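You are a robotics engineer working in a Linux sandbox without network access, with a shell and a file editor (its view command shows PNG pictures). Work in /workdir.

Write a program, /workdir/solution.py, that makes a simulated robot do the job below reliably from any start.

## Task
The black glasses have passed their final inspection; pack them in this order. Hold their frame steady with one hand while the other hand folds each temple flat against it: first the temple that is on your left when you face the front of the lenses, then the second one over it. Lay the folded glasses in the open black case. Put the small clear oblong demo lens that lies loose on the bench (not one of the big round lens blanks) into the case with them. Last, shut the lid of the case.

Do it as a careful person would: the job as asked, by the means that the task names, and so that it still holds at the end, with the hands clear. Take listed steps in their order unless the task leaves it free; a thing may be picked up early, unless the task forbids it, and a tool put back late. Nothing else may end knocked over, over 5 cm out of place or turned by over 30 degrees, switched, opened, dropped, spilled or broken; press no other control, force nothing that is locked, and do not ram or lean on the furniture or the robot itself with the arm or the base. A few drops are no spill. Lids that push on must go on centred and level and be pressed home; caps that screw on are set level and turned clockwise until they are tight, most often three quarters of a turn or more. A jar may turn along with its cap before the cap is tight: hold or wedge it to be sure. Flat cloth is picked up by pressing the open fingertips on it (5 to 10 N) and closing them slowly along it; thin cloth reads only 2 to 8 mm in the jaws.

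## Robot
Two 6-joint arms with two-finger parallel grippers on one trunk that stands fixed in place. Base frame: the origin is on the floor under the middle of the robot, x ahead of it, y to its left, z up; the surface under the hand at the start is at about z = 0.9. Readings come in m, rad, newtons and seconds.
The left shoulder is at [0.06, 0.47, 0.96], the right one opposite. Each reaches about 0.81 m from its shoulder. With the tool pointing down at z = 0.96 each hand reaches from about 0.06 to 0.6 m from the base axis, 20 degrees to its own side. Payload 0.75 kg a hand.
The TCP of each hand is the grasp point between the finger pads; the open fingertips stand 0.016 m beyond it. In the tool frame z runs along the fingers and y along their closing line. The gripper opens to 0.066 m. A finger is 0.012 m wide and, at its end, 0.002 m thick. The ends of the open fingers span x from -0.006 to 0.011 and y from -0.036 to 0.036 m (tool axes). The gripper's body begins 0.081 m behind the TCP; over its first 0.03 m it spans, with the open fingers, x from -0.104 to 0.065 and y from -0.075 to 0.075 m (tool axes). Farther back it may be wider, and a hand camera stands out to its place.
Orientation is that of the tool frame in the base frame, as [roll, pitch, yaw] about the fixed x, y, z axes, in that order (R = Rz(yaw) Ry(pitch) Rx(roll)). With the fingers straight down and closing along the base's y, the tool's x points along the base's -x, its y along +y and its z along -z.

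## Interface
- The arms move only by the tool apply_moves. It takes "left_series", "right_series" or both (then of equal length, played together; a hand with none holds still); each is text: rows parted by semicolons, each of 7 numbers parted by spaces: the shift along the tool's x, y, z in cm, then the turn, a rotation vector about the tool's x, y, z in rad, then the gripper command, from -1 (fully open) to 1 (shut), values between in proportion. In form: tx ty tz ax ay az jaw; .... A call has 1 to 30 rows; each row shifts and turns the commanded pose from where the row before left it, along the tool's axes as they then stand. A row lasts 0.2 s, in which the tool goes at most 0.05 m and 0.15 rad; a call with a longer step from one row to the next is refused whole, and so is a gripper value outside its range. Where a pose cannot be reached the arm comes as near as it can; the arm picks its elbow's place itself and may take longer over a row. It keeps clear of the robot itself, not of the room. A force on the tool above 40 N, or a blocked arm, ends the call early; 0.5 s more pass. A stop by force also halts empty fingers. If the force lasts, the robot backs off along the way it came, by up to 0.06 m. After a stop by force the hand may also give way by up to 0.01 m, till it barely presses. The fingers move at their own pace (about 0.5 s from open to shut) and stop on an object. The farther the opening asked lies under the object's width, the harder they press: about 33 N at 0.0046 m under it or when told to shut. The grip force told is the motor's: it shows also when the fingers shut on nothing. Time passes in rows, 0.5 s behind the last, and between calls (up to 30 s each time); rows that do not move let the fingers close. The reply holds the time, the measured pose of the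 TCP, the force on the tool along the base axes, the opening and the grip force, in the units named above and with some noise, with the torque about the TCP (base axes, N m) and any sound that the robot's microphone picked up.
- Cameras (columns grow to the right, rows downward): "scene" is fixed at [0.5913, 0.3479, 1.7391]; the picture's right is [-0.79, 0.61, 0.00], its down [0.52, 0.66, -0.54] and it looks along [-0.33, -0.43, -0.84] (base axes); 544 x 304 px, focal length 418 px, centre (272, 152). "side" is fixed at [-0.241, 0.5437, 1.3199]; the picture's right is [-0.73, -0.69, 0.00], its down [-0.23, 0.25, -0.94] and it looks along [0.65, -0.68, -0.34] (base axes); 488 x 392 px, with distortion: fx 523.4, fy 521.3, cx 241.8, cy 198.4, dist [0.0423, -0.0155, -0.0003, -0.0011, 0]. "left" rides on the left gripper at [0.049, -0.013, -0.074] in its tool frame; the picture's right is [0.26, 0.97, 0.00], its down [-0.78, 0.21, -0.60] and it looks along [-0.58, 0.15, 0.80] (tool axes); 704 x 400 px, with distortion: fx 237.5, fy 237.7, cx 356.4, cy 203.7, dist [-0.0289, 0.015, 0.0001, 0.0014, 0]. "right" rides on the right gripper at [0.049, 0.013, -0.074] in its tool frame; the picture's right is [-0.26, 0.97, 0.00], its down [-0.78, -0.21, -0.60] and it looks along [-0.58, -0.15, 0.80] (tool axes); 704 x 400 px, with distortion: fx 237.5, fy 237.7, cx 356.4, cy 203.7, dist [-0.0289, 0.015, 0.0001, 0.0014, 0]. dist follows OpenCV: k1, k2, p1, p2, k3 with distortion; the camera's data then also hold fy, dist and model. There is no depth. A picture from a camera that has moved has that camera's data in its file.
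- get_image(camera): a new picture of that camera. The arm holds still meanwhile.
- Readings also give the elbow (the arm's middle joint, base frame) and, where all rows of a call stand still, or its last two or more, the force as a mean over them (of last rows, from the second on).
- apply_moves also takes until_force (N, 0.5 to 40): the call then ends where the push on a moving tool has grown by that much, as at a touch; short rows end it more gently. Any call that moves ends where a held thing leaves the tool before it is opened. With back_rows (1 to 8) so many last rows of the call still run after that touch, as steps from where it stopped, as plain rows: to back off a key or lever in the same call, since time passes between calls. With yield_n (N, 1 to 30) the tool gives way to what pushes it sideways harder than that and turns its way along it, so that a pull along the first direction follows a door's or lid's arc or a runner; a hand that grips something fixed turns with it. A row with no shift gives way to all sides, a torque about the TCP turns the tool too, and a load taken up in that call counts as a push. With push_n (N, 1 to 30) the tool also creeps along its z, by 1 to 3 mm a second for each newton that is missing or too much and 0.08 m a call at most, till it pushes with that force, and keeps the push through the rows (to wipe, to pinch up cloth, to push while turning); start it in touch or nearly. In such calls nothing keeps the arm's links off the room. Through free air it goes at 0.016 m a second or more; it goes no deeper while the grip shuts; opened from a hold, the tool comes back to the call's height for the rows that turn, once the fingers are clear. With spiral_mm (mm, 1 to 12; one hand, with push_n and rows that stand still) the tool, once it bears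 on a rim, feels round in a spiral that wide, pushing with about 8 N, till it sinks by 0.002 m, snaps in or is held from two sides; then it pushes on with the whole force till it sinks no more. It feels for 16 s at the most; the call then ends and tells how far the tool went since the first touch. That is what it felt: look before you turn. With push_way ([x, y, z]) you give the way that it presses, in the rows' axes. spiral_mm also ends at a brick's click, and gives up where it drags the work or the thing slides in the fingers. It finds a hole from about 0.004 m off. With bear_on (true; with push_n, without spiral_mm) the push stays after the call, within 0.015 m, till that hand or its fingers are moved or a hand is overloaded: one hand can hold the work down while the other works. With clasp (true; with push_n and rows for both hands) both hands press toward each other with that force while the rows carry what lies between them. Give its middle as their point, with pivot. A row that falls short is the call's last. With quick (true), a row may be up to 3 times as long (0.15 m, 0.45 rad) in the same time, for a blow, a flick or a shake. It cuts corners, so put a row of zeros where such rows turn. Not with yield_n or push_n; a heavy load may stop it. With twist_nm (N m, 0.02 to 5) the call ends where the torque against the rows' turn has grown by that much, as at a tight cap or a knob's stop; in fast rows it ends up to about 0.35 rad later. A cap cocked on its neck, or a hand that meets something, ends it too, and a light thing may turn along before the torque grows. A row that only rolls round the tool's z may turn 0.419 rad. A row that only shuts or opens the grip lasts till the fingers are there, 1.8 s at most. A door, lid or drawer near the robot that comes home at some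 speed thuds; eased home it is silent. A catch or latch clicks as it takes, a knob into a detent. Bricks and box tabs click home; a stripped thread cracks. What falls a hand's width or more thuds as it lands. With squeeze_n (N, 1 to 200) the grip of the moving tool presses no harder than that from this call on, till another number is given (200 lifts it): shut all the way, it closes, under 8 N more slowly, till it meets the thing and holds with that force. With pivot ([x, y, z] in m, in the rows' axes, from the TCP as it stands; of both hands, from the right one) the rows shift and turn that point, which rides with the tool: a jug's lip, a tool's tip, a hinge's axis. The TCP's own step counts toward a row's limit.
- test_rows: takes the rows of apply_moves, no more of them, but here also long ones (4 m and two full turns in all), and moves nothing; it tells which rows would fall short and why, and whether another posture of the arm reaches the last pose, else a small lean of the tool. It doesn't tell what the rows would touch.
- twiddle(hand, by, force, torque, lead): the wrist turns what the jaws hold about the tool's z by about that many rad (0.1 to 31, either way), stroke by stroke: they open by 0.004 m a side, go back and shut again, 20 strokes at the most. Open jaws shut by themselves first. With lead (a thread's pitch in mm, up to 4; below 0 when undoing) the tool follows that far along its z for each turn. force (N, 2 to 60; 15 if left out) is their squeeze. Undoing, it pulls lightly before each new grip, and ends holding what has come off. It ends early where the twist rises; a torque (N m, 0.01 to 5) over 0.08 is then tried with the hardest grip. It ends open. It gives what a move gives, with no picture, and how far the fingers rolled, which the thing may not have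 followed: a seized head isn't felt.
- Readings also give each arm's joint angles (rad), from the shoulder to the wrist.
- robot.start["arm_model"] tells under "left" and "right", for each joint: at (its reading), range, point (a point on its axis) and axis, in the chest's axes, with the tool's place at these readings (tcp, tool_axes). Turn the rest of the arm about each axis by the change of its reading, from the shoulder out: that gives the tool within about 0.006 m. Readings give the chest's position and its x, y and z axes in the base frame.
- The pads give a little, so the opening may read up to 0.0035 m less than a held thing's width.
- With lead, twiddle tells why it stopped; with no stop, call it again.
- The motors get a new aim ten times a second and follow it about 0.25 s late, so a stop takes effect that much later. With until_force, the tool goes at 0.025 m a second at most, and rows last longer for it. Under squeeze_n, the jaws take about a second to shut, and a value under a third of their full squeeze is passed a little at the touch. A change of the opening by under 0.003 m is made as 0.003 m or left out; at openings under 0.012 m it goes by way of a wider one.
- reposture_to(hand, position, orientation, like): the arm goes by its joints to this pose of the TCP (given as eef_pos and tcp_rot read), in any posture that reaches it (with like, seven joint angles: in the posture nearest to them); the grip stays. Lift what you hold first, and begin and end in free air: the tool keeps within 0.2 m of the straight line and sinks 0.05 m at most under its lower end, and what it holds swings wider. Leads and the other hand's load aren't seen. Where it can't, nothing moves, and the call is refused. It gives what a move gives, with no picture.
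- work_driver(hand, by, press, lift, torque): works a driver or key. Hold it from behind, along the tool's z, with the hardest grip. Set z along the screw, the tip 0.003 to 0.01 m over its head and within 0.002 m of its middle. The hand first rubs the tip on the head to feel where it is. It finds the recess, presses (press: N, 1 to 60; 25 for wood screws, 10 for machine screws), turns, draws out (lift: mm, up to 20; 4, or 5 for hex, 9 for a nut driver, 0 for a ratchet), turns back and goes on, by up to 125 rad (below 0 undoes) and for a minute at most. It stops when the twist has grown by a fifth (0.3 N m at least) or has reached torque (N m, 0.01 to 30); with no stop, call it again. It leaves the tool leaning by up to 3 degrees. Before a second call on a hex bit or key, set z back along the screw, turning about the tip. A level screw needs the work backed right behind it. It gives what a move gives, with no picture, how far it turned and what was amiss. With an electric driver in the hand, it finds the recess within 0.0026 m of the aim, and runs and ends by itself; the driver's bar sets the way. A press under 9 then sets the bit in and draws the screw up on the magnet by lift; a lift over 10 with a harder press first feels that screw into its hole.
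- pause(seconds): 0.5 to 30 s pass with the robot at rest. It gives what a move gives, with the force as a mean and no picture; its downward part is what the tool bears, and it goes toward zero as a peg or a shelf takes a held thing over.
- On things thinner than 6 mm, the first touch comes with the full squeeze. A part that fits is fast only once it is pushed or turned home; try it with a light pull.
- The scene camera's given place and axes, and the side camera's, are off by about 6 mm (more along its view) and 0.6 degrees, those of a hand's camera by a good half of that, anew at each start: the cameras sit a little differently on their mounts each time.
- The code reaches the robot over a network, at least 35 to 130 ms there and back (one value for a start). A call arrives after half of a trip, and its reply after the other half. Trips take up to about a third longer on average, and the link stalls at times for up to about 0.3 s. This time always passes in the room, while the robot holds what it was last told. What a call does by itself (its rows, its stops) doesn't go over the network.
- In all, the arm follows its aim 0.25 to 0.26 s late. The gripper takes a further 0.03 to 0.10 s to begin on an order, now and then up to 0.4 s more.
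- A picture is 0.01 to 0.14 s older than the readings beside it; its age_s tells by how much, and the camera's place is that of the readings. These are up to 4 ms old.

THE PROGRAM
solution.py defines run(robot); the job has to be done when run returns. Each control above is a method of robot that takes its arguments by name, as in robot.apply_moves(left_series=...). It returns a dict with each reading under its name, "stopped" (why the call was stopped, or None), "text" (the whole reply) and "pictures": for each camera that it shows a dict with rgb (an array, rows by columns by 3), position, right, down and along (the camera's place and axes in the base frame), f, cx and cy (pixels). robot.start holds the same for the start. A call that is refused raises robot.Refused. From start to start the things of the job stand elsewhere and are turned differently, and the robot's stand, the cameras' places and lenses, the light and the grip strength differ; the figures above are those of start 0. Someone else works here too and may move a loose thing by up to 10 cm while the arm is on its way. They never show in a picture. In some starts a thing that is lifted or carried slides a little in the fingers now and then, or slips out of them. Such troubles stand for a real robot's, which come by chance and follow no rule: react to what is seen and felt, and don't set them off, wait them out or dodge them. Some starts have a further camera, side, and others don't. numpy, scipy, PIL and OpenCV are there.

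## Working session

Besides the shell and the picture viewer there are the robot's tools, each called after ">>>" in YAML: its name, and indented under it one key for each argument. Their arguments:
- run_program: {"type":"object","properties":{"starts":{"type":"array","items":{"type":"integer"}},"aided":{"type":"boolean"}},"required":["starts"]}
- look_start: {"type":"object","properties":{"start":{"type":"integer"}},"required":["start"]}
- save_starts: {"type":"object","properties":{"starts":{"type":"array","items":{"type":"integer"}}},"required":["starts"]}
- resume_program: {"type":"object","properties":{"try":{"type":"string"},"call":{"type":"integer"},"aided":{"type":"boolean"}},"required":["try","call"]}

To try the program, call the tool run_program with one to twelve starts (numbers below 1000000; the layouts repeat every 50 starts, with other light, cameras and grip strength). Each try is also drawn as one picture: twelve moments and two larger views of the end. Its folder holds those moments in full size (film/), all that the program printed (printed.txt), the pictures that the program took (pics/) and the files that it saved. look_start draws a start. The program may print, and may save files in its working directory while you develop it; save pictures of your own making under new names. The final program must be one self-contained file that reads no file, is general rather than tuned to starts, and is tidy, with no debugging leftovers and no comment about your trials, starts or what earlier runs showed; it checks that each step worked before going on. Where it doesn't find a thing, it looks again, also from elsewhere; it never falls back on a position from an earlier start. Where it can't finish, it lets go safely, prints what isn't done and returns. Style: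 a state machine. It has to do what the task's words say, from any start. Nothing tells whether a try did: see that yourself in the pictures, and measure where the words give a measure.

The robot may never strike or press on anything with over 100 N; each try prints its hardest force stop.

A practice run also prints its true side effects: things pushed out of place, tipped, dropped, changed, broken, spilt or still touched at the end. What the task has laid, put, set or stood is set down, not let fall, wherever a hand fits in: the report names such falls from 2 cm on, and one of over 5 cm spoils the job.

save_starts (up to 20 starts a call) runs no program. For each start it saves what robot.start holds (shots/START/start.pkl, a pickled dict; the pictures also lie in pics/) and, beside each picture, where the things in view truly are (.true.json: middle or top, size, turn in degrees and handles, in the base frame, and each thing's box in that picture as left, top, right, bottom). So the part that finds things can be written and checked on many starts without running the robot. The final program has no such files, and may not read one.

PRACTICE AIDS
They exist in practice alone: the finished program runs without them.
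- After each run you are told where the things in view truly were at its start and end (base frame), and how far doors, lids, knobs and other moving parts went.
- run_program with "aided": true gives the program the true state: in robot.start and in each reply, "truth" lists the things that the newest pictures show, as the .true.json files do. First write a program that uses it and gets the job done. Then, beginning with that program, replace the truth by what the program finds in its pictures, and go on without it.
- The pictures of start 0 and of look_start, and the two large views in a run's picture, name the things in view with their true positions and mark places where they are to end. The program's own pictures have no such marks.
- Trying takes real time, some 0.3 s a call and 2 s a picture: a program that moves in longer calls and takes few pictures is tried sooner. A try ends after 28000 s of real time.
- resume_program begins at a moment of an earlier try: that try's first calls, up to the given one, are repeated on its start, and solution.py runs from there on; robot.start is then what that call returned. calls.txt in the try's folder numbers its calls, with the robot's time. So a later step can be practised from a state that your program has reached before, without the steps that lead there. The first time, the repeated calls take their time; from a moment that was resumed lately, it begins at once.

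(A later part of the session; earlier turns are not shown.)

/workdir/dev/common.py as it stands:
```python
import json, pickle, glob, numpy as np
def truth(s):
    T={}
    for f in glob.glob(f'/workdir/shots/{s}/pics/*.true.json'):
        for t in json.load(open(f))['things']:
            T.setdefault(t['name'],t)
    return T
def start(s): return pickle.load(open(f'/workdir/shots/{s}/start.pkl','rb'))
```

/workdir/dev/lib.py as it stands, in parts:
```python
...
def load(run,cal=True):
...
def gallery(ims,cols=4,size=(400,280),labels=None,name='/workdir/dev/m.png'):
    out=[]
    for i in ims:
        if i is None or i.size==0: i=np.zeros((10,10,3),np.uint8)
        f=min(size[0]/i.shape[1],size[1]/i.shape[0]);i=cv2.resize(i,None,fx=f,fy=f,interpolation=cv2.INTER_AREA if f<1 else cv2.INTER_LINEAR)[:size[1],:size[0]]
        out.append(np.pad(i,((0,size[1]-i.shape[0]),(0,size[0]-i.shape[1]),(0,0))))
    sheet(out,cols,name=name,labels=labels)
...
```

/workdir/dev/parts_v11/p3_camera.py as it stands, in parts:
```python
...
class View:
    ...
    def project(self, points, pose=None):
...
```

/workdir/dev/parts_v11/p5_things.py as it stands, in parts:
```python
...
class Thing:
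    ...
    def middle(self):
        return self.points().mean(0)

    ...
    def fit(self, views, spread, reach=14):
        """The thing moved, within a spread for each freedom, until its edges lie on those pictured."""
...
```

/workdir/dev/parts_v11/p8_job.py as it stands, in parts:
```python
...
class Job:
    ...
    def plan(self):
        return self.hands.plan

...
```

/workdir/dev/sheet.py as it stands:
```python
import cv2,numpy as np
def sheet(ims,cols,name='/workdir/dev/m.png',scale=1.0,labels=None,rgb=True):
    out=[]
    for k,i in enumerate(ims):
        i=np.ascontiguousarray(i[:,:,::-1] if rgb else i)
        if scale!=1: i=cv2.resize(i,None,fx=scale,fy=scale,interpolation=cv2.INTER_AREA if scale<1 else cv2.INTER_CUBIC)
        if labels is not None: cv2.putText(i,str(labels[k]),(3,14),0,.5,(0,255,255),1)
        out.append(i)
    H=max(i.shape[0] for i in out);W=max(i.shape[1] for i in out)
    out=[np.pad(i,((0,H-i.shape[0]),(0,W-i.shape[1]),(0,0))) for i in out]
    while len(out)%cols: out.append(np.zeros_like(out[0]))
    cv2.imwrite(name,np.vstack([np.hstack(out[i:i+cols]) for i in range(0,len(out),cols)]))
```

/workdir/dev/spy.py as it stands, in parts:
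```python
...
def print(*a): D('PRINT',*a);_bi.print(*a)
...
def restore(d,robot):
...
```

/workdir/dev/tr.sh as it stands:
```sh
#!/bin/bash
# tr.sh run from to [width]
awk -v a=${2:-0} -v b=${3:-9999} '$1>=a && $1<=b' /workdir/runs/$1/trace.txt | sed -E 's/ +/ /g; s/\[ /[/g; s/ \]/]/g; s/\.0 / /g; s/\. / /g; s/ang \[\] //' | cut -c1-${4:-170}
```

>>> run_program:
  starts: [3002,3007,3012,3019,3025,3031,3044,3048]
  aided: true

```text
start 3002: the program ran to its end; ended at 452 s after 258 calls; force stops 0; side effects: none; picture: runs/051_start3002/film.png
truly, at the start (base frame, m): glasses middle [0.389, -0.043, 0.918], turned 88.0 degrees; left temple middle [0.315, -0.111, 0.907], turned to 0.0 degrees (shut 0.0, open 89.0); right temple middle [0.32, 0.029, 0.907], turned to 0.0 degrees (shut 0.0, open 89.0); black glasses case top [0.454, 0.134, 0.903], turned 48.0 degrees; demo lens middle [0.346, -0.166, 0.902], turned 147.0 degrees; glasses case middle [0.453, 0.135, 0.915], turned 48.0 degrees; black case lid middle [0.396, 0.185, 0.946], turned to 138.0 degrees (shut 0.0, open 138.0); spray button middle [0.57, 0.114, 0.982], slid to -0.0 (shut 0.0, open 0.005); lens spray middle [0.57, 0.114, 0.938], turned -90.0 degrees; lens envelope middle [0.547, -0.07, 0.9], turned -92.0 degrees; lens envelope middle [0.548, 0.022, 0.9], turned -92.0 degrees; lid middle [0.656, 0.05, 1.037], turned -82.0 degrees; precision screwdriver middle [0.609, 0.072, 0.904], turned -29.0 degrees; rinse bottle middle [0.656, 0.05, 0.97], turned -82.0 degrees
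truly, at the end (base frame, m): glasses middle [0.447, 0.14, 0.921], turned -134.0 degrees; left temple middle [0.456, 0.134, 0.91], turned to 89.0 degrees (shut 0.0, open 89.0); right temple middle [0.456, 0.128, 0.91], turned to 85.2 degrees (shut 0.0, open 89.0); black glasses case top [0.454, 0.134, 0.903], turned 48.0 degrees; demo lens middle [0.364, 0.118, 0.902], turned 0.0 degrees; glasses case middle [0.453, 0.135, 0.915], turned 48.0 degrees; black case lid middle [0.396, 0.185, 0.946], turned to 138.0 degrees (shut 0.0, open 138.0); lens cloth middle [0.362, -0.575, 0.901], its own corners [[0.35, -0.501, 0.903], [0.298, -0.615, 0.902], [0.373, -0.647, 0.903], [0.422, -0.534, 0.9]], 97% lying open; order card middle [0.541, -0.467, 1.148], turned -89.0 degrees; used lens block middle [0.434, -0.605, 0.904], turned -90.0 degrees; paper towel middle [0.467, 0.64, 0.902], its own corners [[0.383, 0.753, 0.904], [0.374, 0.535, 0.901], [0.551, 0.527, 0.9], [0.56, 0.746, 0.9]], 100% lying open; spray button middle [0.57, 0.114, 0.982], slid to -0.0 (shut 0.0, open 0.005); lens spray middle [0.57, 0.114, 0.938], turned -90.0 degrees
truly, parts that move: left temple turns from 0 (shut) to 89 (open) degrees: 0 at the start, 0 to 89 on the way, 89 at the end; right temple turns from 0 (shut) to 89 (open) degrees: 0 at the start, 0 to 85.2 on the way, 85.2 at the end; black case lid turns from 0 (shut) to 138 (open) degrees: 138 at the start, 138 to 138 on the way, 138 at the end; spray button slides from 0 (shut) to 5 (open) mm: -0 at the start, -0 to -0 on the way, -0 at the end; pliers handle turns from 0 (shut) to 30 (open) degrees: 0 at the start, 0 to 0 on the way, 0 at the end; edger window slides from 0 (shut) to 200 (open) mm: -0 at the start, -0 to -0 on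 the way, -0 at the end
STOW_LENS: lost track of the demo lens: HEM done
Not made sure of: the demo lens did not show clearly in the case.
Not done: shutting the lid.

start 3007: the program ran to its end; ended at 357 s after 216 calls; force stops 0; side effects: none; picture: runs/051_start3007/film.png
truly, at the start (base frame, m): glasses middle [0.32, -0.087, 0.918], turned -46.0 degrees; left temple middle [0.322, 0.013, 0.907], turned to 0.0 degrees (shut 0.0, open 89.0); right temple middle [0.42, -0.088, 0.907], turned to 0.0 degrees (shut 0.0, open 89.0); black glasses case top [0.442, 0.153, 0.903], turned -171.0 degrees; demo lens middle [0.366, -0.296, 0.902], turned -163.0 degrees; glasses case middle [0.442, 0.151, 0.915], turned -171.0 degrees; black case lid middle [0.454, 0.077, 0.946], turned to 138.0 degrees (shut 0.0, open 138.0); spray button middle [0.57, 0.014, 0.982], slid to -0.0 (shut 0.0, open 0.005); lens envelope middle [0.548, -0.078, 0.9], turned -92.0 degrees; lens envelope middle [0.547, -0.17, 0.9], turned -92.0 degrees; lens spray middle [0.57, 0.014, 0.938], turned -90.0 degrees; lid middle [0.656, -0.05, 1.037], turned -82.0 degrees; rinse bottle middle [0.656, -0.05, 0.97], turned -82.0 degrees; precision screwdriver middle [0.609, -0.028, 0.904], turned -29.0 degrees
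truly, at the end (base frame, m): glasses middle [0.446, 0.141, 0.921], turned 9.0 degrees; left temple middle [0.442, 0.151, 0.91], turned to 88.9 degrees (shut 0.0, open 89.0); right temple middle [0.446, 0.157, 0.91], turned to 84.6 degrees (shut 0.0, open 89.0); black glasses case top [0.442, 0.153, 0.903], turned -171.0 degrees; demo lens middle [0.441, 0.166, 0.911], turned -171.0 degrees; glasses case middle [0.442, 0.151, 0.915], turned -171.0 degrees; black case lid middle [0.454, 0.077, 0.946], turned to 138.0 degrees (shut 0.0, open 138.0); paper towel middle [0.467, 0.54, 0.902], its own corners [[0.383, 0.653, 0.904], [0.374, 0.435, 0.901], [0.551, 0.427, 0.9], [0.56, 0.646, 0.9]], 100% lying open; order card middle [0.541, -0.567, 1.148], turned -89.0 degrees; lens cloth middle [0.362, -0.675, 0.901], its own corners [[0.35, -0.601, 0.903], [0.298, -0.715, 0.902], [0.373, -0.747, 0.903], [0.422, -0.634, 0.9]], 97% lying open; lens envelope middle [0.547, -0.17, 0.9], turned -92.0 degrees; edger window middle [0.621, 0.547, 1.207], slid to -0.0 (shut 0.0, open 0.2); backing strip middle [0.634, -0.296, 0.9], turned -94.0 degrees
truly, parts that move: left temple turns from 0 (shut) to 89 (open) degrees: 0 at the start, 0 to 89 on the way, 88.9 at the end; right temple turns from 0 (shut) to 89 (open) degrees: 0 at the start, 0 to 85.2 on the way, 84.6 at the end; black case lid turns from 0 (shut) to 138 (open) degrees: 138 at the start, 138 to 138 on the way, 138 at the end; spray button slides from 0 (shut) to 5 (open) mm: -0 at the start, -0 to -0 on the way, -0 at the end; pliers handle turns from 0 (shut) to 30 (open) degrees: 0 at the start, 0 to 0 on the way, 0 at the end; edger window slides from 0 (shut) to 200 (open) mm: -0 at the start, -0 to -0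 on the way, -0 at the end
TAKE_LENS: a move was cut short: stopped in row 3 (left hand): the held thing left the tool; the commanded pose is now the measured one
RECOVER: lost track of the demo lens: slipped out of the fingers
STOW_LENS: lost track of the demo lens: HEM done
Not done: shutting the lid.

start 3012: the program ran to its end; ended at 398 s after 234 calls; force stops 0; side effects: none; picture: runs/051_start3012/film.png
truly, at the start (base frame, m): glasses middle [0.316, -0.021, 0.918], turned -98.0 degrees; left temple middle [0.397, 0.038, 0.907], turned to 0.0 degrees (shut 0.0, open 89.0); right temple middle [0.376, -0.101, 0.907], turned to 0.0 degrees (shut 0.0, open 89.0); black glasses case top [0.368, 0.175, 0.903], turned 147.0 degrees; demo lens middle [0.392, -0.151, 0.902], turned -174.0 degrees; glasses case middle [0.367, 0.174, 0.915], turned 147.0 degrees; black case lid middle [0.326, 0.11, 0.946], turned to 138.0 degrees (shut 0.0, open 138.0); order card middle [0.541, -0.517, 1.148], turned -89.0 degrees; lens cloth middle [0.362, -0.625, 0.901], its own corners [[0.35, -0.551, 0.903], [0.298, -0.665, 0.902], [0.373, -0.697, 0.903], [0.423, -0.584, 0.9]], 97% lying open; spray button middle [0.57, 0.064, 0.982], slid to -0.0 (shut 0.0, open 0.005); lens spray middle [0.57, 0.064, 0.938], turned -90.0 degrees; lid middle [0.656, 0.0, 1.037], turned -82.0 degrees; lens envelope middle [0.548, -0.028, 0.9], turned -92.0 degrees; precision screwdriver middle [0.609, 0.022, 0.904], turned -29.0 degrees; rinse bottle middle [0.656, 0.0, 0.97], turned -82.0 degrees
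truly, at the end (base frame, m): glasses middle [0.371, 0.179, 0.921], turned 146.0 degrees; left temple middle [0.367, 0.17, 0.91], turned to 89.0 degrees (shut 0.0, open 89.0); right temple middle [0.361, 0.169, 0.91], turned to 85.2 degrees (shut 0.0, open 89.0); black glasses case top [0.368, 0.175, 0.903], turned 147.0 degrees; demo lens middle [0.356, 0.16, 0.911], turned -33.0 degrees; glasses case middle [0.367, 0.174, 0.915], turned 147.0 degrees; black case lid middle [0.326, 0.11, 0.946], turned to 138.0 degrees (shut 0.0, open 138.0); lens cloth middle [0.362, -0.625, 0.901], its own corners [[0.35, -0.551, 0.903], [0.298, -0.665, 0.902], [0.373, -0.697, 0.903], [0.423, -0.584, 0.9]], 97% lying open; order card middle [0.541, -0.517, 1.148], turned -89.0 degrees; paper towel middle [0.467, 0.591, 0.902], its own corners [[0.383, 0.703, 0.904], [0.374, 0.485, 0.901], [0.55, 0.477, 0.9], [0.56, 0.696, 0.9]], 100% lying open; used lens block middle [0.434, -0.655, 0.904], turned -90.0 degrees; lens envelope middle [0.547, -0.12, 0.9], turned -91.0 degrees
truly, parts that move: left temple turns from 0 (shut) to 89 (open) degrees: 0 at the start, 0 to 89 on the way, 89 at the end; right temple turns from 0 (shut) to 89 (open) degrees: 0 at the start, 0 to 85.2 on the way, 85.2 at the end; black case lid turns from 0 (shut) to 138 (open) degrees: 138 at the start, 138 to 138 on the way, 138 at the end; spray button slides from 0 (shut) to 5 (open) mm: -0 at the start, -0 to -0 on the way, -0 at the end; pliers handle turns from 0 (shut) to 30 (open) degrees: 0 at the start, 0 to 0 on the way, 0 at the end; edger window slides from 0 (shut) to 200 (open) mm: -0 at the start, -0 to -0 on the way, -0 at the end
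TAKE_LENS: lost track of the demo lens: not seen in place
STOW_LENS: lost track of the demo lens: HEM done
TAKE_LENS: a move was cut short: stopped in row 4 (left hand): the held thing left the tool; the commanded pose is now the measured one
RECOVER: lost track of the demo lens: slipped out of the fingers
Not done: shutting the lid.

start 3019: the program ran to its end; ended at 363 s after 205 calls; force stops 0; side effects: none; picture: runs/051_start3019/film.png
truly, at the start (base frame, m): glasses middle [0.296, -0.111, 0.918], turned -79.0 degrees; left temple middle [0.353, -0.029, 0.907], turned to 0.0 degrees (shut 0.0, open 89.0); right temple middle [0.379, -0.167, 0.907], turned to 0.0 degrees (shut 0.0, open 89.0); black glasses case top [0.45, 0.189, 0.903], turned -26.0 degrees; demo lens middle [0.373, -0.2, 0.902], turned -30.0 degrees; glasses case middle [0.451, 0.19, 0.915], turned -26.0 degrees; black case lid middle [0.484, 0.258, 0.946], turned to 138.0 degrees (shut 0.0, open 138.0); spray button middle [0.57, 0.014, 0.982], slid to -0.0 (shut 0.0, open 0.005); lens spray middle [0.57, 0.014, 0.938], turned -90.0 degrees; lens envelope middle [0.547, -0.17, 0.9], turned -92.0 degrees; lens envelope middle [0.548, -0.078, 0.9], turned -92.0 degrees; lid middle [0.656, -0.05, 1.037], turned -82.0 degrees; precision screwdriver middle [0.609, -0.028, 0.904], turned -29.0 degrees; rinse bottle middle [0.656, -0.05, 0.97], turned -82.0 degrees
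truly, at the end (base frame, m): glasses middle [0.449, 0.182, 0.921], turned -26.0 degrees; left temple middle [0.452, 0.193, 0.91], turned to 88.9 degrees (shut 0.0, open 89.0); right temple middle [0.459, 0.196, 0.91], turned to 84.4 degrees (shut 0.0, open 89.0); black glasses case top [0.45, 0.189, 0.903], turned -26.0 degrees; demo lens middle [0.46, 0.205, 0.911], turned 154.0 degrees; glasses case middle [0.451, 0.19, 0.915], turned -26.0 degrees; black case lid middle [0.484, 0.258, 0.946], turned to 138.0 degrees (shut 0.0, open 138.0); paper towel middle [0.467, 0.54, 0.902], its own corners [[0.383, 0.653, 0.904], [0.374, 0.435, 0.901], [0.551, 0.427, 0.9], [0.56, 0.646, 0.9]], 100% lying open; lens cloth middle [0.362, -0.675, 0.901], its own corners [[0.35, -0.601, 0.903], [0.298, -0.715, 0.902], [0.373, -0.747, 0.903], [0.422, -0.634, 0.9]], 97% lying open; lens envelope middle [0.547, -0.17, 0.9], turned -92.0 degrees; edger window middle [0.621, 0.547, 1.207], slid to -0.0 (shut 0.0, open 0.2); backing strip middle [0.634, -0.296, 0.9], turned -94.0 degrees; pliers handle middle [0.639, -0.295, 0.905], turned to 0.0 degrees (shut 0.0, open 30.0)
truly, parts that move: left temple turns from 0 (shut) to 89 (open) degrees: 0 at the start, 0 to 89 on the way, 88.9 at the end; right temple turns from 0 (shut) to 89 (open) degrees: 0 at the start, 0 to 84.4 on the way, 84.4 at the end; black case lid turns from 0 (shut) to 138 (open) degrees: 138 at the start, 138 to 138 on the way, 138 at the end; spray button slides from 0 (shut) to 5 (open) mm: -0 at the start, -0 to -0 on the way, -0 at the end; pliers handle turns from 0 (shut) to 30 (open) degrees: 0 at the start, 0 to 0 on the way, 0 at the end; edger window slides from 0 (shut) to 200 (open) mm: -0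 at the start, -0 to -0 on the way, -0 at the end
STOW_LENS: lost track of the demo lens: HEM done
Not done: shutting the lid.

start 3025: the program ran to its end; ended at 383 s after 234 calls; force stops 0; side effects: none; picture: runs/051_start3025/film.png
truly, at the start (base frame, m): glasses middle [0.317, -0.029, 0.918], turned -123.0 degrees; left temple middle [0.415, -0.01, 0.907], turned to 0.0 degrees (shut 0.0, open 89.0); right temple middle [0.338, -0.127, 0.907], turned to 0.0 degrees (shut 0.0, open 89.0); black glasses case top [0.442, 0.23, 0.903], turned 153.0 degrees; demo lens middle [0.363, -0.247, 0.902], turned 89.0 degrees; glasses case middle [0.441, 0.229, 0.915], turned 153.0 degrees; black case lid middle [0.406, 0.161, 0.946], turned to 138.0 degrees (shut 0.0, open 138.0); spray button middle [0.57, 0.064, 0.982], slid to -0.0 (shut 0.0, open 0.005); lens envelope middle [0.547, -0.12, 0.9], turned -91.0 degrees; lens spray middle [0.57, 0.064, 0.938], turned -90.0 degrees; lens envelope middle [0.548, -0.028, 0.9], turned -92.0 degrees; lid middle [0.656, 0.0, 1.037], turned -82.0 degrees; precision screwdriver middle [0.609, 0.022, 0.904], turned -29.0 degrees
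truly, at the end (base frame, m): glasses middle [0.437, 0.219, 0.921], turned -28.0 degrees; left temple middle [0.44, 0.23, 0.91], turned to 89.0 degrees (shut 0.0, open 89.0); right temple middle [0.446, 0.231, 0.91], turned to 85.2 degrees (shut 0.0, open 89.0); black glasses case top [0.442, 0.23, 0.903], turned 153.0 degrees; demo lens middle [0.45, 0.241, 0.911], turned -26.0 degrees; glasses case middle [0.441, 0.229, 0.915], turned 153.0 degrees; black case lid middle [0.407, 0.161, 0.946], turned to 138.0 degrees (shut 0.0, open 138.0); lens cloth middle [0.362, -0.625, 0.901], its own corners [[0.35, -0.551, 0.903], [0.298, -0.665, 0.902], [0.373, -0.697, 0.903], [0.423, -0.584, 0.9]], 97% lying open; order card middle [0.541, -0.517, 1.148], turned -89.0 degrees; paper towel middle [0.467, 0.591, 0.902], its own corners [[0.383, 0.703, 0.904], [0.374, 0.485, 0.901], [0.55, 0.477, 0.9], [0.56, 0.696, 0.9]], 100% lying open; used lens block middle [0.434, -0.655, 0.904], turned -90.0 degrees; lens envelope middle [0.547, -0.12, 0.9], turned -91.0 degrees
truly, parts that move: left temple turns from 0 (shut) to 89 (open) degrees: 0 at the start, 0 to 89 on the way, 89 at the end; right temple turns from 0 (shut) to 89 (open) degrees: 0 at the start, 0 to 85.2 on the way, 85.2 at the end; black case lid turns from 0 (shut) to 138 (open) degrees: 138 at the start, 138 to 138 on the way, 138 at the end; spray button slides from 0 (shut) to 5 (open) mm: -0 at the start, -0 to -0 on the way, -0 at the end; pliers handle turns from 0 (shut) to 30 (open) degrees: 0 at the start, 0 to 0 on the way, 0 at the end; edger window slides from 0 (shut) to 200 (open) mm: -0 at the start, -0 to -0 on the way, -0 at the end
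STOW_LENS: lost track of the demo lens: HEM done
STOW_LENS: a move was cut short: stopped in row 4 (left hand): the held thing left the tool; the commanded pose is now the measured one
RECOVER: lost track of the demo lens: slipped out of the fingers
Not done: shutting the lid.

start 3031: the program ran to its end; ended at 407 s after 239 calls; force stops 0; side effects: none; picture: runs/051_start3031/film.png
truly, at the start (base frame, m): glasses middle [0.259, -0.039, 0.918], turned -91.0 degrees; left temple middle [0.332, 0.029, 0.907], turned to 0.0 degrees (shut 0.0, open 89.0); right temple middle [0.329, -0.111, 0.907], turned to 0.0 degrees (shut 0.0, open 89.0); black glasses case top [0.316, 0.201, 0.903], turned 103.0 degrees; demo lens middle [0.299, -0.251, 0.902], turned -53.0 degrees; glasses case middle [0.314, 0.201, 0.915], turned 103.0 degrees; black case lid middle [0.241, 0.184, 0.946], turned to 138.0 degrees (shut 0.0, open 138.0); spray button middle [0.57, 0.114, 0.982], slid to -0.0 (shut 0.0, open 0.005); lens spray middle [0.57, 0.114, 0.938], turned -90.0 degrees; lens envelope middle [0.547, -0.07, 0.9], turned -92.0 degrees; lens envelope middle [0.548, 0.022, 0.9], turned -92.0 degrees; lid middle [0.656, 0.05, 1.037], turned -82.0 degrees; precision screwdriver middle [0.609, 0.072, 0.904], turned -29.0 degrees; rinse bottle middle [0.656, 0.05, 0.97], turned -82.0 degrees
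truly, at the end (base frame, m): glasses middle [0.325, 0.202, 0.921], turned 103.0 degrees; left temple middle [0.315, 0.198, 0.91], turned to 89.0 degrees (shut 0.0, open 89.0); right temple middle [0.31, 0.201, 0.91], turned to 85.2 degrees (shut 0.0, open 89.0); black glasses case top [0.316, 0.201, 0.903], turned 103.0 degrees; demo lens middle [0.298, 0.196, 0.911], turned -74.0 degrees; glasses case middle [0.315, 0.201, 0.915], turned 103.0 degrees; black case lid middle [0.241, 0.184, 0.946], turned to 138.0 degrees (shut 0.0, open 138.0); lens cloth middle [0.362, -0.575, 0.901], its own corners [[0.35, -0.501, 0.903], [0.298, -0.615, 0.902], [0.373, -0.647, 0.903], [0.422, -0.534, 0.9]], 97% lying open; order card middle [0.541, -0.467, 1.148], turned -89.0 degrees; used lens block middle [0.434, -0.605, 0.904], turned -90.0 degrees; spray button middle [0.57, 0.114, 0.982], slid to -0.0 (shut 0.0, open 0.005); lens spray middle [0.57, 0.114, 0.938], turned -90.0 degrees
truly, parts that move: left temple turns from 0 (shut) to 89 (open) degrees: 0 at the start, 0 to 89 on the way, 89 at the end; right temple turns from 0 (shut) to 89 (open) degrees: 0 at the start, 0 to 85.2 on the way, 85.2 at the end; black case lid turns from 0 (shut) to 138 (open) degrees: 138 at the start, 138 to 138 on the way, 138 at the end; spray button slides from 0 (shut) to 5 (open) mm: -0 at the start, -0 to -0 on the way, -0 at the end; pliers handle turns from 0 (shut) to 30 (open) degrees: 0 at the start, 0 to 0 on the way, 0 at the end
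TAKE_LENS: lost track of the demo lens: seen elsewhere
TAKE_LENS: lost track of the demo lens: slipped out of the fingers
STOW_LENS: lost track of the demo lens: HEM done
Not done: shutting the lid.

start 3044: the program ran to its end; ended at 377 s after 222 calls; force stops 0; side effects: none; picture: runs/051_start3044/film.png
truly, at the start (base frame, m): glasses middle [0.34, -0.044, 0.918], turned -104.0 degrees; left temple middle [0.426, 0.007, 0.907], turned to 0.0 degrees (shut 0.0, open 89.0); right temple middle [0.393, -0.129, 0.907], turned to 0.0 degrees (shut 0.0, open 89.0); black glasses case top [0.314, 0.2, 0.903], turned 24.0 degrees; demo lens middle [0.402, -0.175, 0.902], turned -67.0 degrees; glasses case middle [0.313, 0.202, 0.915], turned 24.0 degrees; black case lid middle [0.282, 0.27, 0.946], turned to 138.0 degrees (shut 0.0, open 138.0); spray button middle [0.57, 0.114, 0.982], slid to -0.0 (shut 0.0, open 0.005); lens envelope middle [0.547, -0.07, 0.9], turned -91.0 degrees; lens spray middle [0.57, 0.114, 0.938], turned -90.0 degrees; lens envelope middle [0.548, 0.022, 0.9], turned -92.0 degrees; lid middle [0.656, 0.05, 1.037], turned -82.0 degrees; precision screwdriver middle [0.609, 0.072, 0.904], turned -29.0 degrees
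truly, at the end (base frame, m): glasses middle [0.315, 0.187, 0.921], turned 23.0 degrees; left temple middle [0.309, 0.196, 0.91], turned to 88.9 degrees (shut 0.0, open 89.0); right temple middle [0.311, 0.202, 0.91], turned to 84.8 degrees (shut 0.0, open 89.0); black glasses case top [0.314, 0.2, 0.903], turned 24.0 degrees; demo lens middle [0.306, 0.212, 0.911], turned -155.0 degrees; glasses case middle [0.313, 0.202, 0.915], turned 24.0 degrees; black case lid middle [0.282, 0.27, 0.946], turned to 138.0 degrees (shut 0.0, open 138.0); lens cloth middle [0.362, -0.575, 0.901], its own corners [[0.35, -0.501, 0.903], [0.298, -0.615, 0.902], [0.373, -0.647, 0.903], [0.423, -0.534, 0.9]], 97% lying open; order card middle [0.541, -0.467, 1.148], turned -89.0 degrees; paper towel middle [0.467, 0.641, 0.902], its own corners [[0.383, 0.753, 0.904], [0.374, 0.535, 0.901], [0.55, 0.527, 0.9], [0.56, 0.746, 0.9]], 100% lying open; spray button middle [0.57, 0.114, 0.982], slid to -0.0 (shut 0.0, open 0.005); lens spray middle [0.57, 0.114, 0.938], turned -90.0 degrees
truly, parts that move: left temple turns from 0 (shut) to 89 (open) degrees: 0 at the start, 0 to 89 on the way, 88.9 at the end; right temple turns from 0 (shut) to 89 (open) degrees: 0 at the start, 0 to 85.2 on the way, 84.8 at the end; black case lid turns from 0 (shut) to 138 (open) degrees: 138 at the start, 138 to 138 on the way, 138 at the end; spray button slides from 0 (shut) to 5 (open) mm: -0 at the start, -0 to -0 on the way, -0 at the end; pliers handle turns from 0 (shut) to 30 (open) degrees: 0 at the start, 0 to 0 on the way, 0 at the end; edger window slides from 0 (shut) to 200 (open) mm: -0 at the start, -0 to -0 on the way, -0 at the end
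TAKE_LENS: lost track of the demo lens: seen elsewhere
STOW_LENS: lost track of the demo lens: HEM done
Not done: shutting the lid.

start 3048: the program ran to its end; ended at 463 s after 276 calls; force stops 0; side effects: none; picture: runs/051_start3048/film.png
truly, at the start (base frame, m): glasses middle [0.456, -0.087, 0.918], turned -81.0 degrees; left temple middle [0.516, -0.007, 0.907], turned to 0.0 degrees (shut 0.0, open 89.0); right temple middle [0.537, -0.146, 0.907], turned to 0.0 degrees (shut 0.0, open 89.0); black glasses case top [0.611, 0.233, 0.903], turned 92.0 degrees; demo lens middle [0.501, -0.25, 0.902], turned -40.0 degrees; glasses case middle [0.609, 0.233, 0.915], turned 92.0 degrees; black case lid middle [0.534, 0.23, 0.946], turned to 138.0 degrees (shut 0.0, open 138.0)
truly, at the end (base frame, m): glasses middle [0.627, 0.232, 0.921], turned 88.0 degrees; left temple middle [0.616, 0.23, 0.91], turned to 89.0 degrees (shut 0.0, open 89.0); right temple middle [0.612, 0.235, 0.91], turned to 85.2 degrees (shut 0.0, open 89.0); black glasses case top [0.611, 0.233, 0.903], turned 92.0 degrees; demo lens middle [0.6, 0.233, 0.911], turned 93.0 degrees; glasses case middle [0.609, 0.233, 0.915], turned 92.0 degrees; black case lid middle [0.534, 0.23, 0.946], turned to 138.0 degrees (shut 0.0, open 138.0); lens cloth middle [0.512, -0.625, 0.901], its own corners [[0.5, -0.551, 0.903], [0.448, -0.665, 0.902], [0.523, -0.697, 0.903], [0.572, -0.584, 0.9]], 97% lying open
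truly, parts that move: left temple turns from 0 (shut) to 89 (open) degrees: 0 at the start, 0 to 89 on the way, 89 at the end; right temple turns from 0 (shut) to 89 (open) degrees: 0 at the start, 0 to 85.2 on the way, 85.2 at the end; black case lid turns from 0 (shut) to 138 (open) degrees: 138 at the start, 138 to 138 on the way, 138 at the end; spray button slides from 0 (shut) to 5 (open) mm: -0 at the start, -0 to -0 on the way, -0 at the end; pliers handle turns from 0 (shut) to 30 (open) degrees: 0 at the start, 0 to 0 on the way, 0 at the end; edger window slides from 0 (shut) to 200 (open) mm: -0 at the start, -0 to -0 on the way, -0 at the end
TAKE_LENS: lost track of the demo lens: seen elsewhere
STOW_LENS: lost track of the demo lens: HEM done
Not done: shutting the lid.
```

```bash
cd /workdir/dev; for d in ../runs/051_*; do r=$(basename $d); echo "== $r"; n=$(grep "HEM" $d/trace.txt | head -1 | awk '{print $1}'); ./tr.sh $r ${n:-9999} 9999 400 | grep "HEM\|drag\|FREE\|TAKE_L\|PRINT\|found\|STOP\|CHECK\|Error" | grep -v "Not done" | sed -E 's/ cpu [0-9]+ \| sses.*lens/ lens/; s/ rot \[[^]]*\]//; s/ t0//g' | cut -c1-120; done
```

```text
== 051_start3002
 144 261 drag left lean 45 at [-12 3 7.] shift [-31 -63 0.]
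 144 261 HEM target [-72 57 0.] yaw -51
 170 307 dragged Lens [365.5 115.4 900.5] sup 0.61/62
 170 307 lose Lens [365.5 115.4 900.5] sup 0.61/62 HEM done
 170 307 PRINT STOW_LENS: lost track of the demo lens: HEM done
 257 446 found Lens [479 156.5 913.3] sup 0.30/240
 258 452 PRINT Not made sure of: the demo lens did not show clearly in the case.
== 051_start3007
 148 261 drag right lean 30 at [0 5 6.] shift [-6 -50 0.]
 148 261 drag right lean 30 at [3 3 6.] shift [-5 -70 0.]
 148 261 drag right lean 45 at [-4 -0 7.] shift [-102 -80 0.]
 148 261 drag left lean 15 at [-5 0 4.] shift [-5 50 0.]
 148 261 HEM target [-47 -61 0.] yaw -57
 172 297 dragged Lens [487.9 224.9 900.6] sup 0.85/50
 172 297 lose Lens [487.9 224.9 900.6] sup 0.85/50 HEM done
 172 297 PRINT STOW_LENS: lost track of the demo lens: HEM done
 178 304 found Lens [487.9 224.4 898.1] sup 0.81/240
 178 304 FREE_LENS lens [484 222 902] y133 case [442 151 915] y-171 b 138.0
 178 304 drag left lean 15 at [4 -4 4.] shift [1 30 0.]
 188 316 dragged Lens [489.7 248.7 900.5] sup 0.81/52
 188 316 TAKE_LENS lens [486 247 902] y133 case [442 151 915] y-171 b 138.0
 209 344 CHECK_CASE lens [441 166 911] y-171 t22 case [442 151 915] y-171 b 138.0
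== 051_start3012
 144 246 drag right lean 45 at [-12 -3 7.] shift [-49 -75 0.]
 144 246 drag left lean 15 at [2 -0 4.] shift [24 18 0.]
 144 246 drag left lean 30 at [5 -0 6.] shift [-25 -43 0.]
 144 246 drag right lean 30 at [-3 3 6.] shift [-11 -49 0.]
 144 246 drag left lean 15 at [-5 0 4.] shift [-10 49 0.]
 144 246 HEM target [96 -43 0.] yaw -73
 167 292 dragged Lens [316.6 264.6 901.6] sup 0.72/50
 167 292 lose Lens [316.6 264.6 901.6] sup 0.72/50 HEM done
 167 292 PRINT STOW_LENS: lost track of the demo lens: HEM done
 173 300 found Lens [317.5 264.1 902.7] sup 0.75/240
 173 300 FREE_LENS lens [317 263 902] y-104 case [367 174 915] y147 b 138.0
 173 300 drag left lean 15 at [-4 -4 4.] shift [-1 50 0.]
 183 314 dragged Lens [315.4 309.6 902.6] sup 0.83/72
 183 314 TAKE_LENS lens [317 308 902] y-104 case [367 174 915] y147 b 138.0
 198 347 STOPPED stopped in row 4 (left hand): the held thing left the tool; the commanded pose is now the measured one
 198 347 PRINT TAKE_LENS: a move was cut short: stopped in row 4 (left hand): the held thing left the tool; the commande
 199 347 PRINT RECOVER: lost track of the demo lens: slipped out of the fingers
 205 354 found Lens [319.9 306 903.8] sup 0.66/240
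 205 354 TAKE_LENS lens [321 306 902] y-102 case [367 174 915] y147 b 138.0
 227 386 CHECK_CASE lens [356 160 911] y-33 t22 case [367 174 915] y147 b 138.0
== 051_start3019
 138 258 drag left lean 45 at [-11 -0 7.] shift [-21 87 0.]
 138 258 drag left lean 15 at [-1 -1 4.] shift [-45 -21 0.]
 138 258 HEM target [-90 -41 0.] yaw 96
 160 290 dragged Lens [355.7 188.4 901.8] sup 0.56/62
 160 290 lose Lens [355.7 188.4 901.8] sup 0.56/62 HEM done
 160 290 PRINT STOW_LENS: lost track of the demo lens: HEM done
 166 297 found Lens [354.7 188 902.8] sup 0.77/240
 166 297 FREE_LENS lens [353 190 902] y-110 case [451 190 915] y-26 b 138.0
 166 297 drag left lean 15 at [-5 0 4.] shift [-43 -25 0.]
 175 309 dragged Lens [314.8 166 901.9] sup 0.75/48
 175 309 TAKE_LENS lens [312 168 902] y-110 case [451 190 915] y-26 b 138.0
 198 352 CHECK_CASE lens [460 205 911] y154 t23 case [451 190 915] y-26 b 138.0
== 051_start3025
 128 224 drag left lean 15 at [4 4 4.] shift [-15 -48 0.]
 128 224 drag right lean 45 at [11 0 7.] shift [-101 -44 0.]
 128 224 drag right lean 45 at [-14 0 4.] shift [1 -50 0.]
 128 224 drag left lean 30 at [-0 -5 6.] shift [-22 -45 0.]
 128 224 HEM target [-14 114 0.] yaw -25
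 150 253 dragged Lens [404.2 121.2 901.9] sup 0.89/54
 150 253 lose Lens [404.2 121.2 901.9] sup 0.89/54 HEM done
 150 253 PRINT STOW_LENS: lost track of the demo lens: HEM done
 168 283 found Lens [402.9 121.4 901.1] sup 0.57/240
 168 283 FREE_LENS lens [401 118 902] y-53 case [441 229 915] y153 b 138.0
 168 283 drag left lean 30 at [0 5 6.] shift [-22 -45 0.]
 185 311 dragged Lens [389.7 82.3 901.9] sup 0.89/52
 185 311 TAKE_LENS lens [386 79 902] y-53 case [441 229 915] y153 b 138.0
 199 331 STOPPED stopped in row 4 (left hand): the held thing left the tool; the commanded pose is now the measured one
 199 331 PRINT STOW_LENS: a move was cut short: stopped in row 4 (left hand): the held thing left the tool; the commande
 200 331 PRINT RECOVER: lost track of the demo lens: slipped out of the fingers
 206 338 found Lens [387.8 79.2 902.2] sup 0.58/240
 206 338 TAKE_LENS lens [385 76 902] y-47 case [441 229 915] y153 b 138.0
 227 368 CHECK_CASE lens [450 241 911] y-26 t21 case [441 229 915] y153 b 138.0
== 051_start3031
 156 278 drag right lean 30 at [-3 -3 6.] shift [27 -42 0.]
 156 278 HEM target [-98 -20 0.] yaw 121
 179 312 dragged Lens [356.6 109.3 902.] sup 0.83/52
 179 312 lose Lens [356.6 109.3 902.] sup 0.83/52 HEM done
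 179 312 PRINT STOW_LENS: lost track of the demo lens: HEM done
 198 345 found Lens [357.2 108.1 903.9] sup 0.67/240
 198 345 FREE_LENS lens [361 109 902] y43 case [315 201 915] y103 b 138.0
 198 345 drag left lean 15 at [-2 0 4.] shift [19 -23 0.]
 208 359 dragged Lens [378.6 83.6 904.4] sup 0.79/64
 208 359 TAKE_LENS lens [381 85 902] y43 case [315 201 915] y103 b 138.0
 231 392 CHECK_CASE lens [298 196 911] y-74 t19 case [315 201 915] y103 b 138.0
== 051_start3044
 156 278 drag left lean 15 at [-4 4 4.] shift [-6 50 0.]
 156 278 drag left lean 45 at [12 -3 7.] shift [12 89 0.]
 156 278 drag left lean 30 at [3 0 6.] shift [5 70 0.]
 156 278 drag left lean 15 at [-4 -4 4.] shift [16 26 0.]
 156 278 drag left lean 30 at [0 5 6.] shift [-10 49 0.]
 156 278 HEM target [76 104 0.] yaw 166
 176 309 dragged Lens [346.7 329.7 901.] sup 0.83/58
 176 309 lose Lens [346.7 329.7 901.] sup 0.83/58 HEM done
 176 309 PRINT STOW_LENS: lost track of the demo lens: HEM done
 182 318 found Lens [347.8 329.6 899.7] sup 0.69/240
 182 318 FREE_LENS lens [344 328 902] y-170 case [313 202 915] y24 b 138.0
 182 318 drag left lean 30 at [0 5 6.] shift [-8 49 0.]
 192 334 dragged Lens [340.8 374.6 900.8] sup 0.81/58
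 192 334 TAKE_LENS lens [338 373 902] y-169 case [313 202 915] y24 b 138.0
 215 365 CHECK_CASE lens [306 212 911] y-155 t20 case [313 202 915] y24 b 138.0
== 051_start3048
 160 272 drag left lean 30 at [5 -0 6.] shift [-70 -6 0.]
 160 272 drag left lean 15 at [-0 -5 4.] shift [-17 25 0.]
 160 272 drag left lean 15 at [0 5 4.] shift [-30 2 0.]
 160 272 drag left lean 45 at [-0 3 7.] shift [-87 -23 0.]
 160 272 HEM target [-69 70 0.] yaw 5
 187 314 dragged Lens [535.8 154.4 898.9] sup 0.51/64
 187 314 lose Lens [535.8 154.4 898.9] sup 0.51/64 HEM done
 187 314 PRINT STOW_LENS: lost track of the demo lens: HEM done
 217 374 found Lens [537.1 157 898.] sup 0.67/182
 217 374 FREE_LENS lens [539 158 902] y104 case [609 233 915] y92 b 138.0
 217 374 drag left lean 45 at [-0 3 7.] shift [-67 -20 0.]
 230 399 dragged Lens [517.8 146.4 898.5] sup 0.90/80
 230 399 FREE_LENS lens [521 150 902] y99 case [609 233 915] y92 b 138.0
 230 399 drag left lean 30 at [-3 3 6.] shift [-47 -17 0.]
 240 411 dragged Lens [475.3 129.8 900.2] sup 0.89/54
 240 411 TAKE_LENS lens [478 134 902] y99 case [609 233 915] y92 b 138.0
 269 452 CHECK_CASE lens [600 233 911] y93 t20 case [609 233 915] y92 b 138.0
```

```bash
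cd /workdir/dev; sed -n '/^class View/,/^def /p' parts/p3* | head -75; sed -n '/    @property/,/    def points/p' parts/p5* | head -26; cat > v_02.py <<'E'
from lib import *
L,b,V=load('051_start3002');job=restore(pickle.load(open('/workdir/runs/051_start3002/state_170.pkl','rb')),None)
l=job.plan.missing[Lens];W=[v for v in V if v.n>170]
print([(v.n,v.arm.side[0],'%.2f/%d'%(lambda t:(t.support,t.probes))(l.fit([v],l.RESTING,6))) for v in W])
ims=[]
for v in W[:16]:
    p=v.project(l.middle()[None])[0].astype(int);im=np.pad(v.rgb,((400,400),(400,400),(0,0)));p=np.clip(p,-300,[1000,700])+400
    ims.append(im[p[1]-50:p[1]+50,p[0]-75:p[0]+75])
gallery(ims,8,(200,134),[str(v.n) for v in W[:16]])
E
python3 v_02.py
```

```text
class View:
    """A hand camera's picture, with the pose that it was truly taken from."""

    def __init__(self, picture, arm, other):
        self.rgb = np.ascontiguousarray(picture["rgb"][..., :3])
        self.focal = np.array([picture["f"], picture.get("fy", picture["f"])])
        self.centre = np.array([picture["cx"], picture["cy"]])
        self.bend = np.array(picture.get("dist", np.zeros(5)), float)
        self.arm, self.read, self.width = arm, arm.read, arm.width
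        self.other = (other, other.read, other.width)
        self.place()

    def place(self):
        """Set the pose from the arm's calibration, and mark what the two hands hide."""
        self.tool = self.arm.forward(self.read + self.arm.zero)
        self.pose = self.tool @ self.arm.mount
        hidden = np.zeros(self.rgb.shape[:2], np.uint8)
        for part, side in itertools.product(FINGER_PARTS, (-1, 1)):
            corners = carry(self.tool, (part + [0, self.width / 2, 0]) * [1, side, 1])
            cv2.fillConvexPoly(hidden, cv2.convexHull(fixed(self.project(corners))), 1, shift=3)
        other, read, width = self.other
        balls = other.balls(read + other.zero, width)
        centres = carry(inverse(self.pose), balls[:, :3])
        coarse = np.mgrid[2:hidden.shape[0]:4, 2:hidden.shape[1]:4][::-1]
        nearest = self.rays(coarse.reshape(2, -1).T) @ centres.T
        struck = ((nearest > 0) & ((centres ** 2).sum(1) - nearest ** 2 < balls[:, 3] ** 2)).any(1)
        hidden |= cv2.resize(struck.reshape(coarse.shape[1:]).astype(np.uint8), hidden.shape[::-1])
        self.hidden = cv2.dilate(hidden, np.ones((5, 5), np.uint8)) > 0
        self.brightness = np.percentile(green(self)[~self.hidden], 80)
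        self.layers = {}

    def from_frame(self, pose):
        """The same view, with its place told in another frame."""
        twin = copy.copy(self)
        twin.pose = inverse(pose) @ self.pose
        return twin

    def depth(self, points):
        return (points - self.pose[:3, 3]) @ self.pose[:3, 2]

    def project(self, points, pose=None):
        pose = self.pose if pose is None else pose
        seen = (points - pose[:3, 3]) @ pose[:3, :3]
        flat = seen[..., :2] / np.maximum(seen[..., 2:], 1e-3)
        x, y = flat[..., 0], flat[..., 1]
        r = np.minimum(x * x + y * y, 3.5)
        k1, k2, p1, p2, k3 = self.bend
        gain = 1 + r * (k1 + r * (k2 + r * k3))
        tangential = np.clip([2 * p1 * x * y + p2 * (r + 2 * x * x), p1 * (r + 2 * y * y) + 2 * p2 * x * y], -0.1, 0.1)
        return np.stack([x * gain + tangential[0], y * gain + tangential[1]], -1) * self.focal + self.centre

    def rays(self, pixels):
        """Unit directions of pixels, in the camera's axes."""
        lens = np.array([[self.focal[0], 0, self.centre[0]], [0, self.focal[1], self.centre[1]], [0, 0, 1]])
        flat = cv2.undistortPoints(np.reshape(pixels, (-1, 1, 2)).astype(float), lens, self.bend)[:, 0]
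        return unit(np.column_stack([flat, np.ones(len(flat))]))

    def layer(self, cue):
        """The picture filtered by a cue, NaN where the hands hide it."""
        if cue not in self.layers:
            self.layers[cue] = np.where(self.hidden, np.nan, cue(self)).astype(np.float32)
        return self.layers[cue]

    def sees(self, points):
        return np.isfinite(sample(self.layer(green), self.project(points))) & (self.depth(points) > 0.02)


# ---------------------------------------------------------------- self-calibration

# Spread of the joints' zeros, the camera's place and the camera's turn, for one arm.
CALIBRATION_SPREAD = np.r_[rad([0.9, 0.4, 0.4, 2.5, 2.5, 2.5]), [0.004] * 3, rad([0.4] * 3)]


def features(view):
    @property
    def merit(self):
        return (self.support - 0.2) * self.probes

    @property
    def seen(self):
        return self.support > self.CONVINCING and self.probes > 30

    @property
    def glimpsed(self):
        return self.support > 0.6 * self.CONVINCING and self.probes > 30

    @property
    def ready(self):
        """Whether it can go into the case as it is."""
        return True

    def points(self):
    @property
    def ready(self):
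        return self.folded(0) and self.folded(1)

    def folded(self, temple):
        return self.angles[temple] > self.FOLDED[temple] - rad(5)

    def swung(self, temple, angle):
[(172, 'l', '0.33/80'), (174, 'l', '0.61/80'), (176, 'l', '0.07/80'), (178, 'l', '0.08/80'), (180, 'l', '0.19/44'), (182, 'l', '0.46/42'), (184, 'l', '0.74/80'), (186, 'l', '0.90/80'), (188, 'l', '0.51/80'), (190, 'l', '0.50/80'), (192, 'l', '0.00/0'), (194, 'l', '-0.02/80'), (196, 'l', '0.56/80'), (198, 'l', '0.44/80'), (200, 'l', '0.32/80'), (202, 'l', '0.00/0'), (204, 'l', '0.00/0'), (206, 'l', '0.00/0'), (209, 'r', '0.76/80'), (211, 'r', '0.77/80'), (213, 'r', '0.00/0'), (215, 'r', '0.00/0'), (217, 'r', '0.00/0'), (219, 'r', '0.25/18'), (222, 'l', '0.76/30'), (224, 'l', '0.00/0'), (226, 'l', '0.00/0'), (228, 'l', '0.00/0'), (230, 'l', '0.00/0'), (232, 'l', '0.00/0'), (235, 'r', '0.80/42'), (237, 'r', '0.00/0'), (239, 'r', '0.00/0'), (241, 'r', '0.00/0'), (243, 'r', '0.00/0'), (245, 'r', '0.70/80'), (247, 'r', '0.00/0'), (249, 'r', '0.00/0'), (251, 'r', '0.00/0'), (253, 'r', '0.00/0'), (255, 'r', '0.00/0'), (257, 'r', '0.00/0')]
```

View /workdir/dev/m.png

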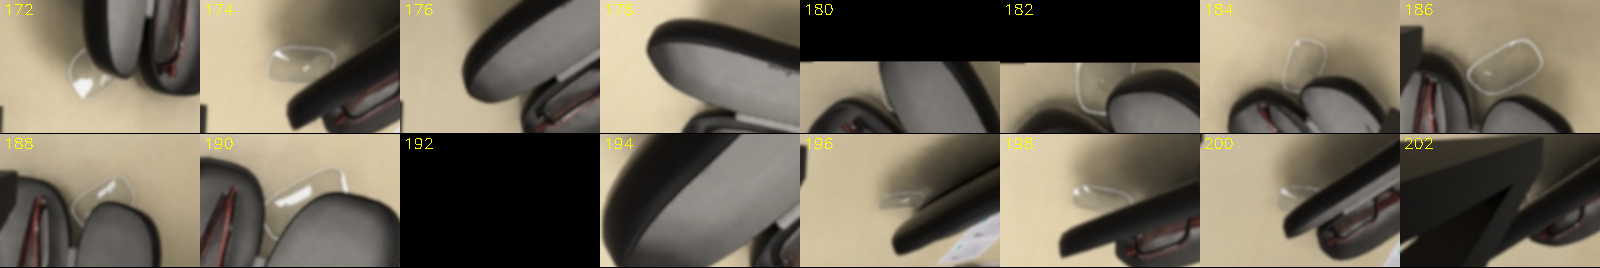

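```bash
cd /workdir/dev; ls; ls parts; wc -l parts/*; cat mk.sh
```

```text
V0.pkl
V3.pkl
V8.pkl
apex.py
ba.py
cal.py
common.py
drag_1.pkl
drag_2.pkl
e1.py
e_drag.py
e_drag2.py
e_drag3.py
e_drag4.py
ed.py
ends.py
ends_044.png
errfit.py
fit_case.py
fit_case2.py
fit_gl.py
fit_lens.py
fitg.py
gl0.npy
gl8.npy
gp.npy
grip.py
hull.py
kin.py
lagfit.py
lib.py
m.png
m1191.png
m2.png
mk.sh
o1
o1.txt
o2
o2.txt
o3.txt
o4.txt
ortho_case.py
parts
parts_v0
parts_v1
parts_v10
parts_v11
parts_v2
parts_v3
parts_v4
parts_v5
parts_v6
parts_v7
parts_v8
parts_v9
probe1.py
probe2.py
probe3.py
probe4.py
probe5.py
probe6.py
probe_common.py
room.py
room0.pkl
sheet.py
solution_validated_044.py
spy.py
station.py
station2.py
sum.sh
survey_design.py
t_aim.py
t_c.py
t_calls.py
t_chain.py
t_dbg.py
t_drag.py
t_drag2.py
t_fall.py
t_fit.py
t_fold.py
t_force.py
t_grips.py
t_in.py
t_l165.py
t_lensrank.py
t_lg.py
t_lg2.py
t_lid.py
t_lidreach.py
t_map.py
t_pack.py
t_plan.py
t_real.py
t_search.py
t_shut.py
t_slide.py
t_slide2.py
t_slide3.py
t_slide_data.py
t_slips.py
t_survey.py
t_survey2.py
t_survey3.py
t_temple.py
t_temple_data.py
t_tip.py
t_x.py
t_y.py
t_z.py
tr.sh
v_02.py
v_47.py
v_dr.py
vol.py
x_back.py
x_brisk.py
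x_dr.py
x_drop.py
x_hem.py
x_lens.py
x_lens2.py
x_lid.py
x_re.py
p1_geometry.py
p2_arm.py
p3_camera.py
p4_room.py
p5_things.py
p6_planner.py
p7_skills.py
p8_job.py
   128 parts/p1_geometry.py
   257 parts/p2_arm.py
   186 parts/p3_camera.py
    83 parts/p4_room.py
   420 parts/p5_things.py
   513 parts/p6_planner.py
   405 parts/p7_skills.py
   235 parts/p8_job.py
  2227 total
#!/bin/bash
# mk.sh [run call [exp.py]] : traced build;  mk.sh final : the clean program
cd /workdir/dev
if [ "$1" = final ]; then cat parts/p* > ../solution.py; else cat parts/p* spy.py $3 > ../solution.py; [ -n "$2" ] && echo "RESUME=('$1',$2)" >> ../solution.py; fi
python3 -m py_compile ../solution.py
```

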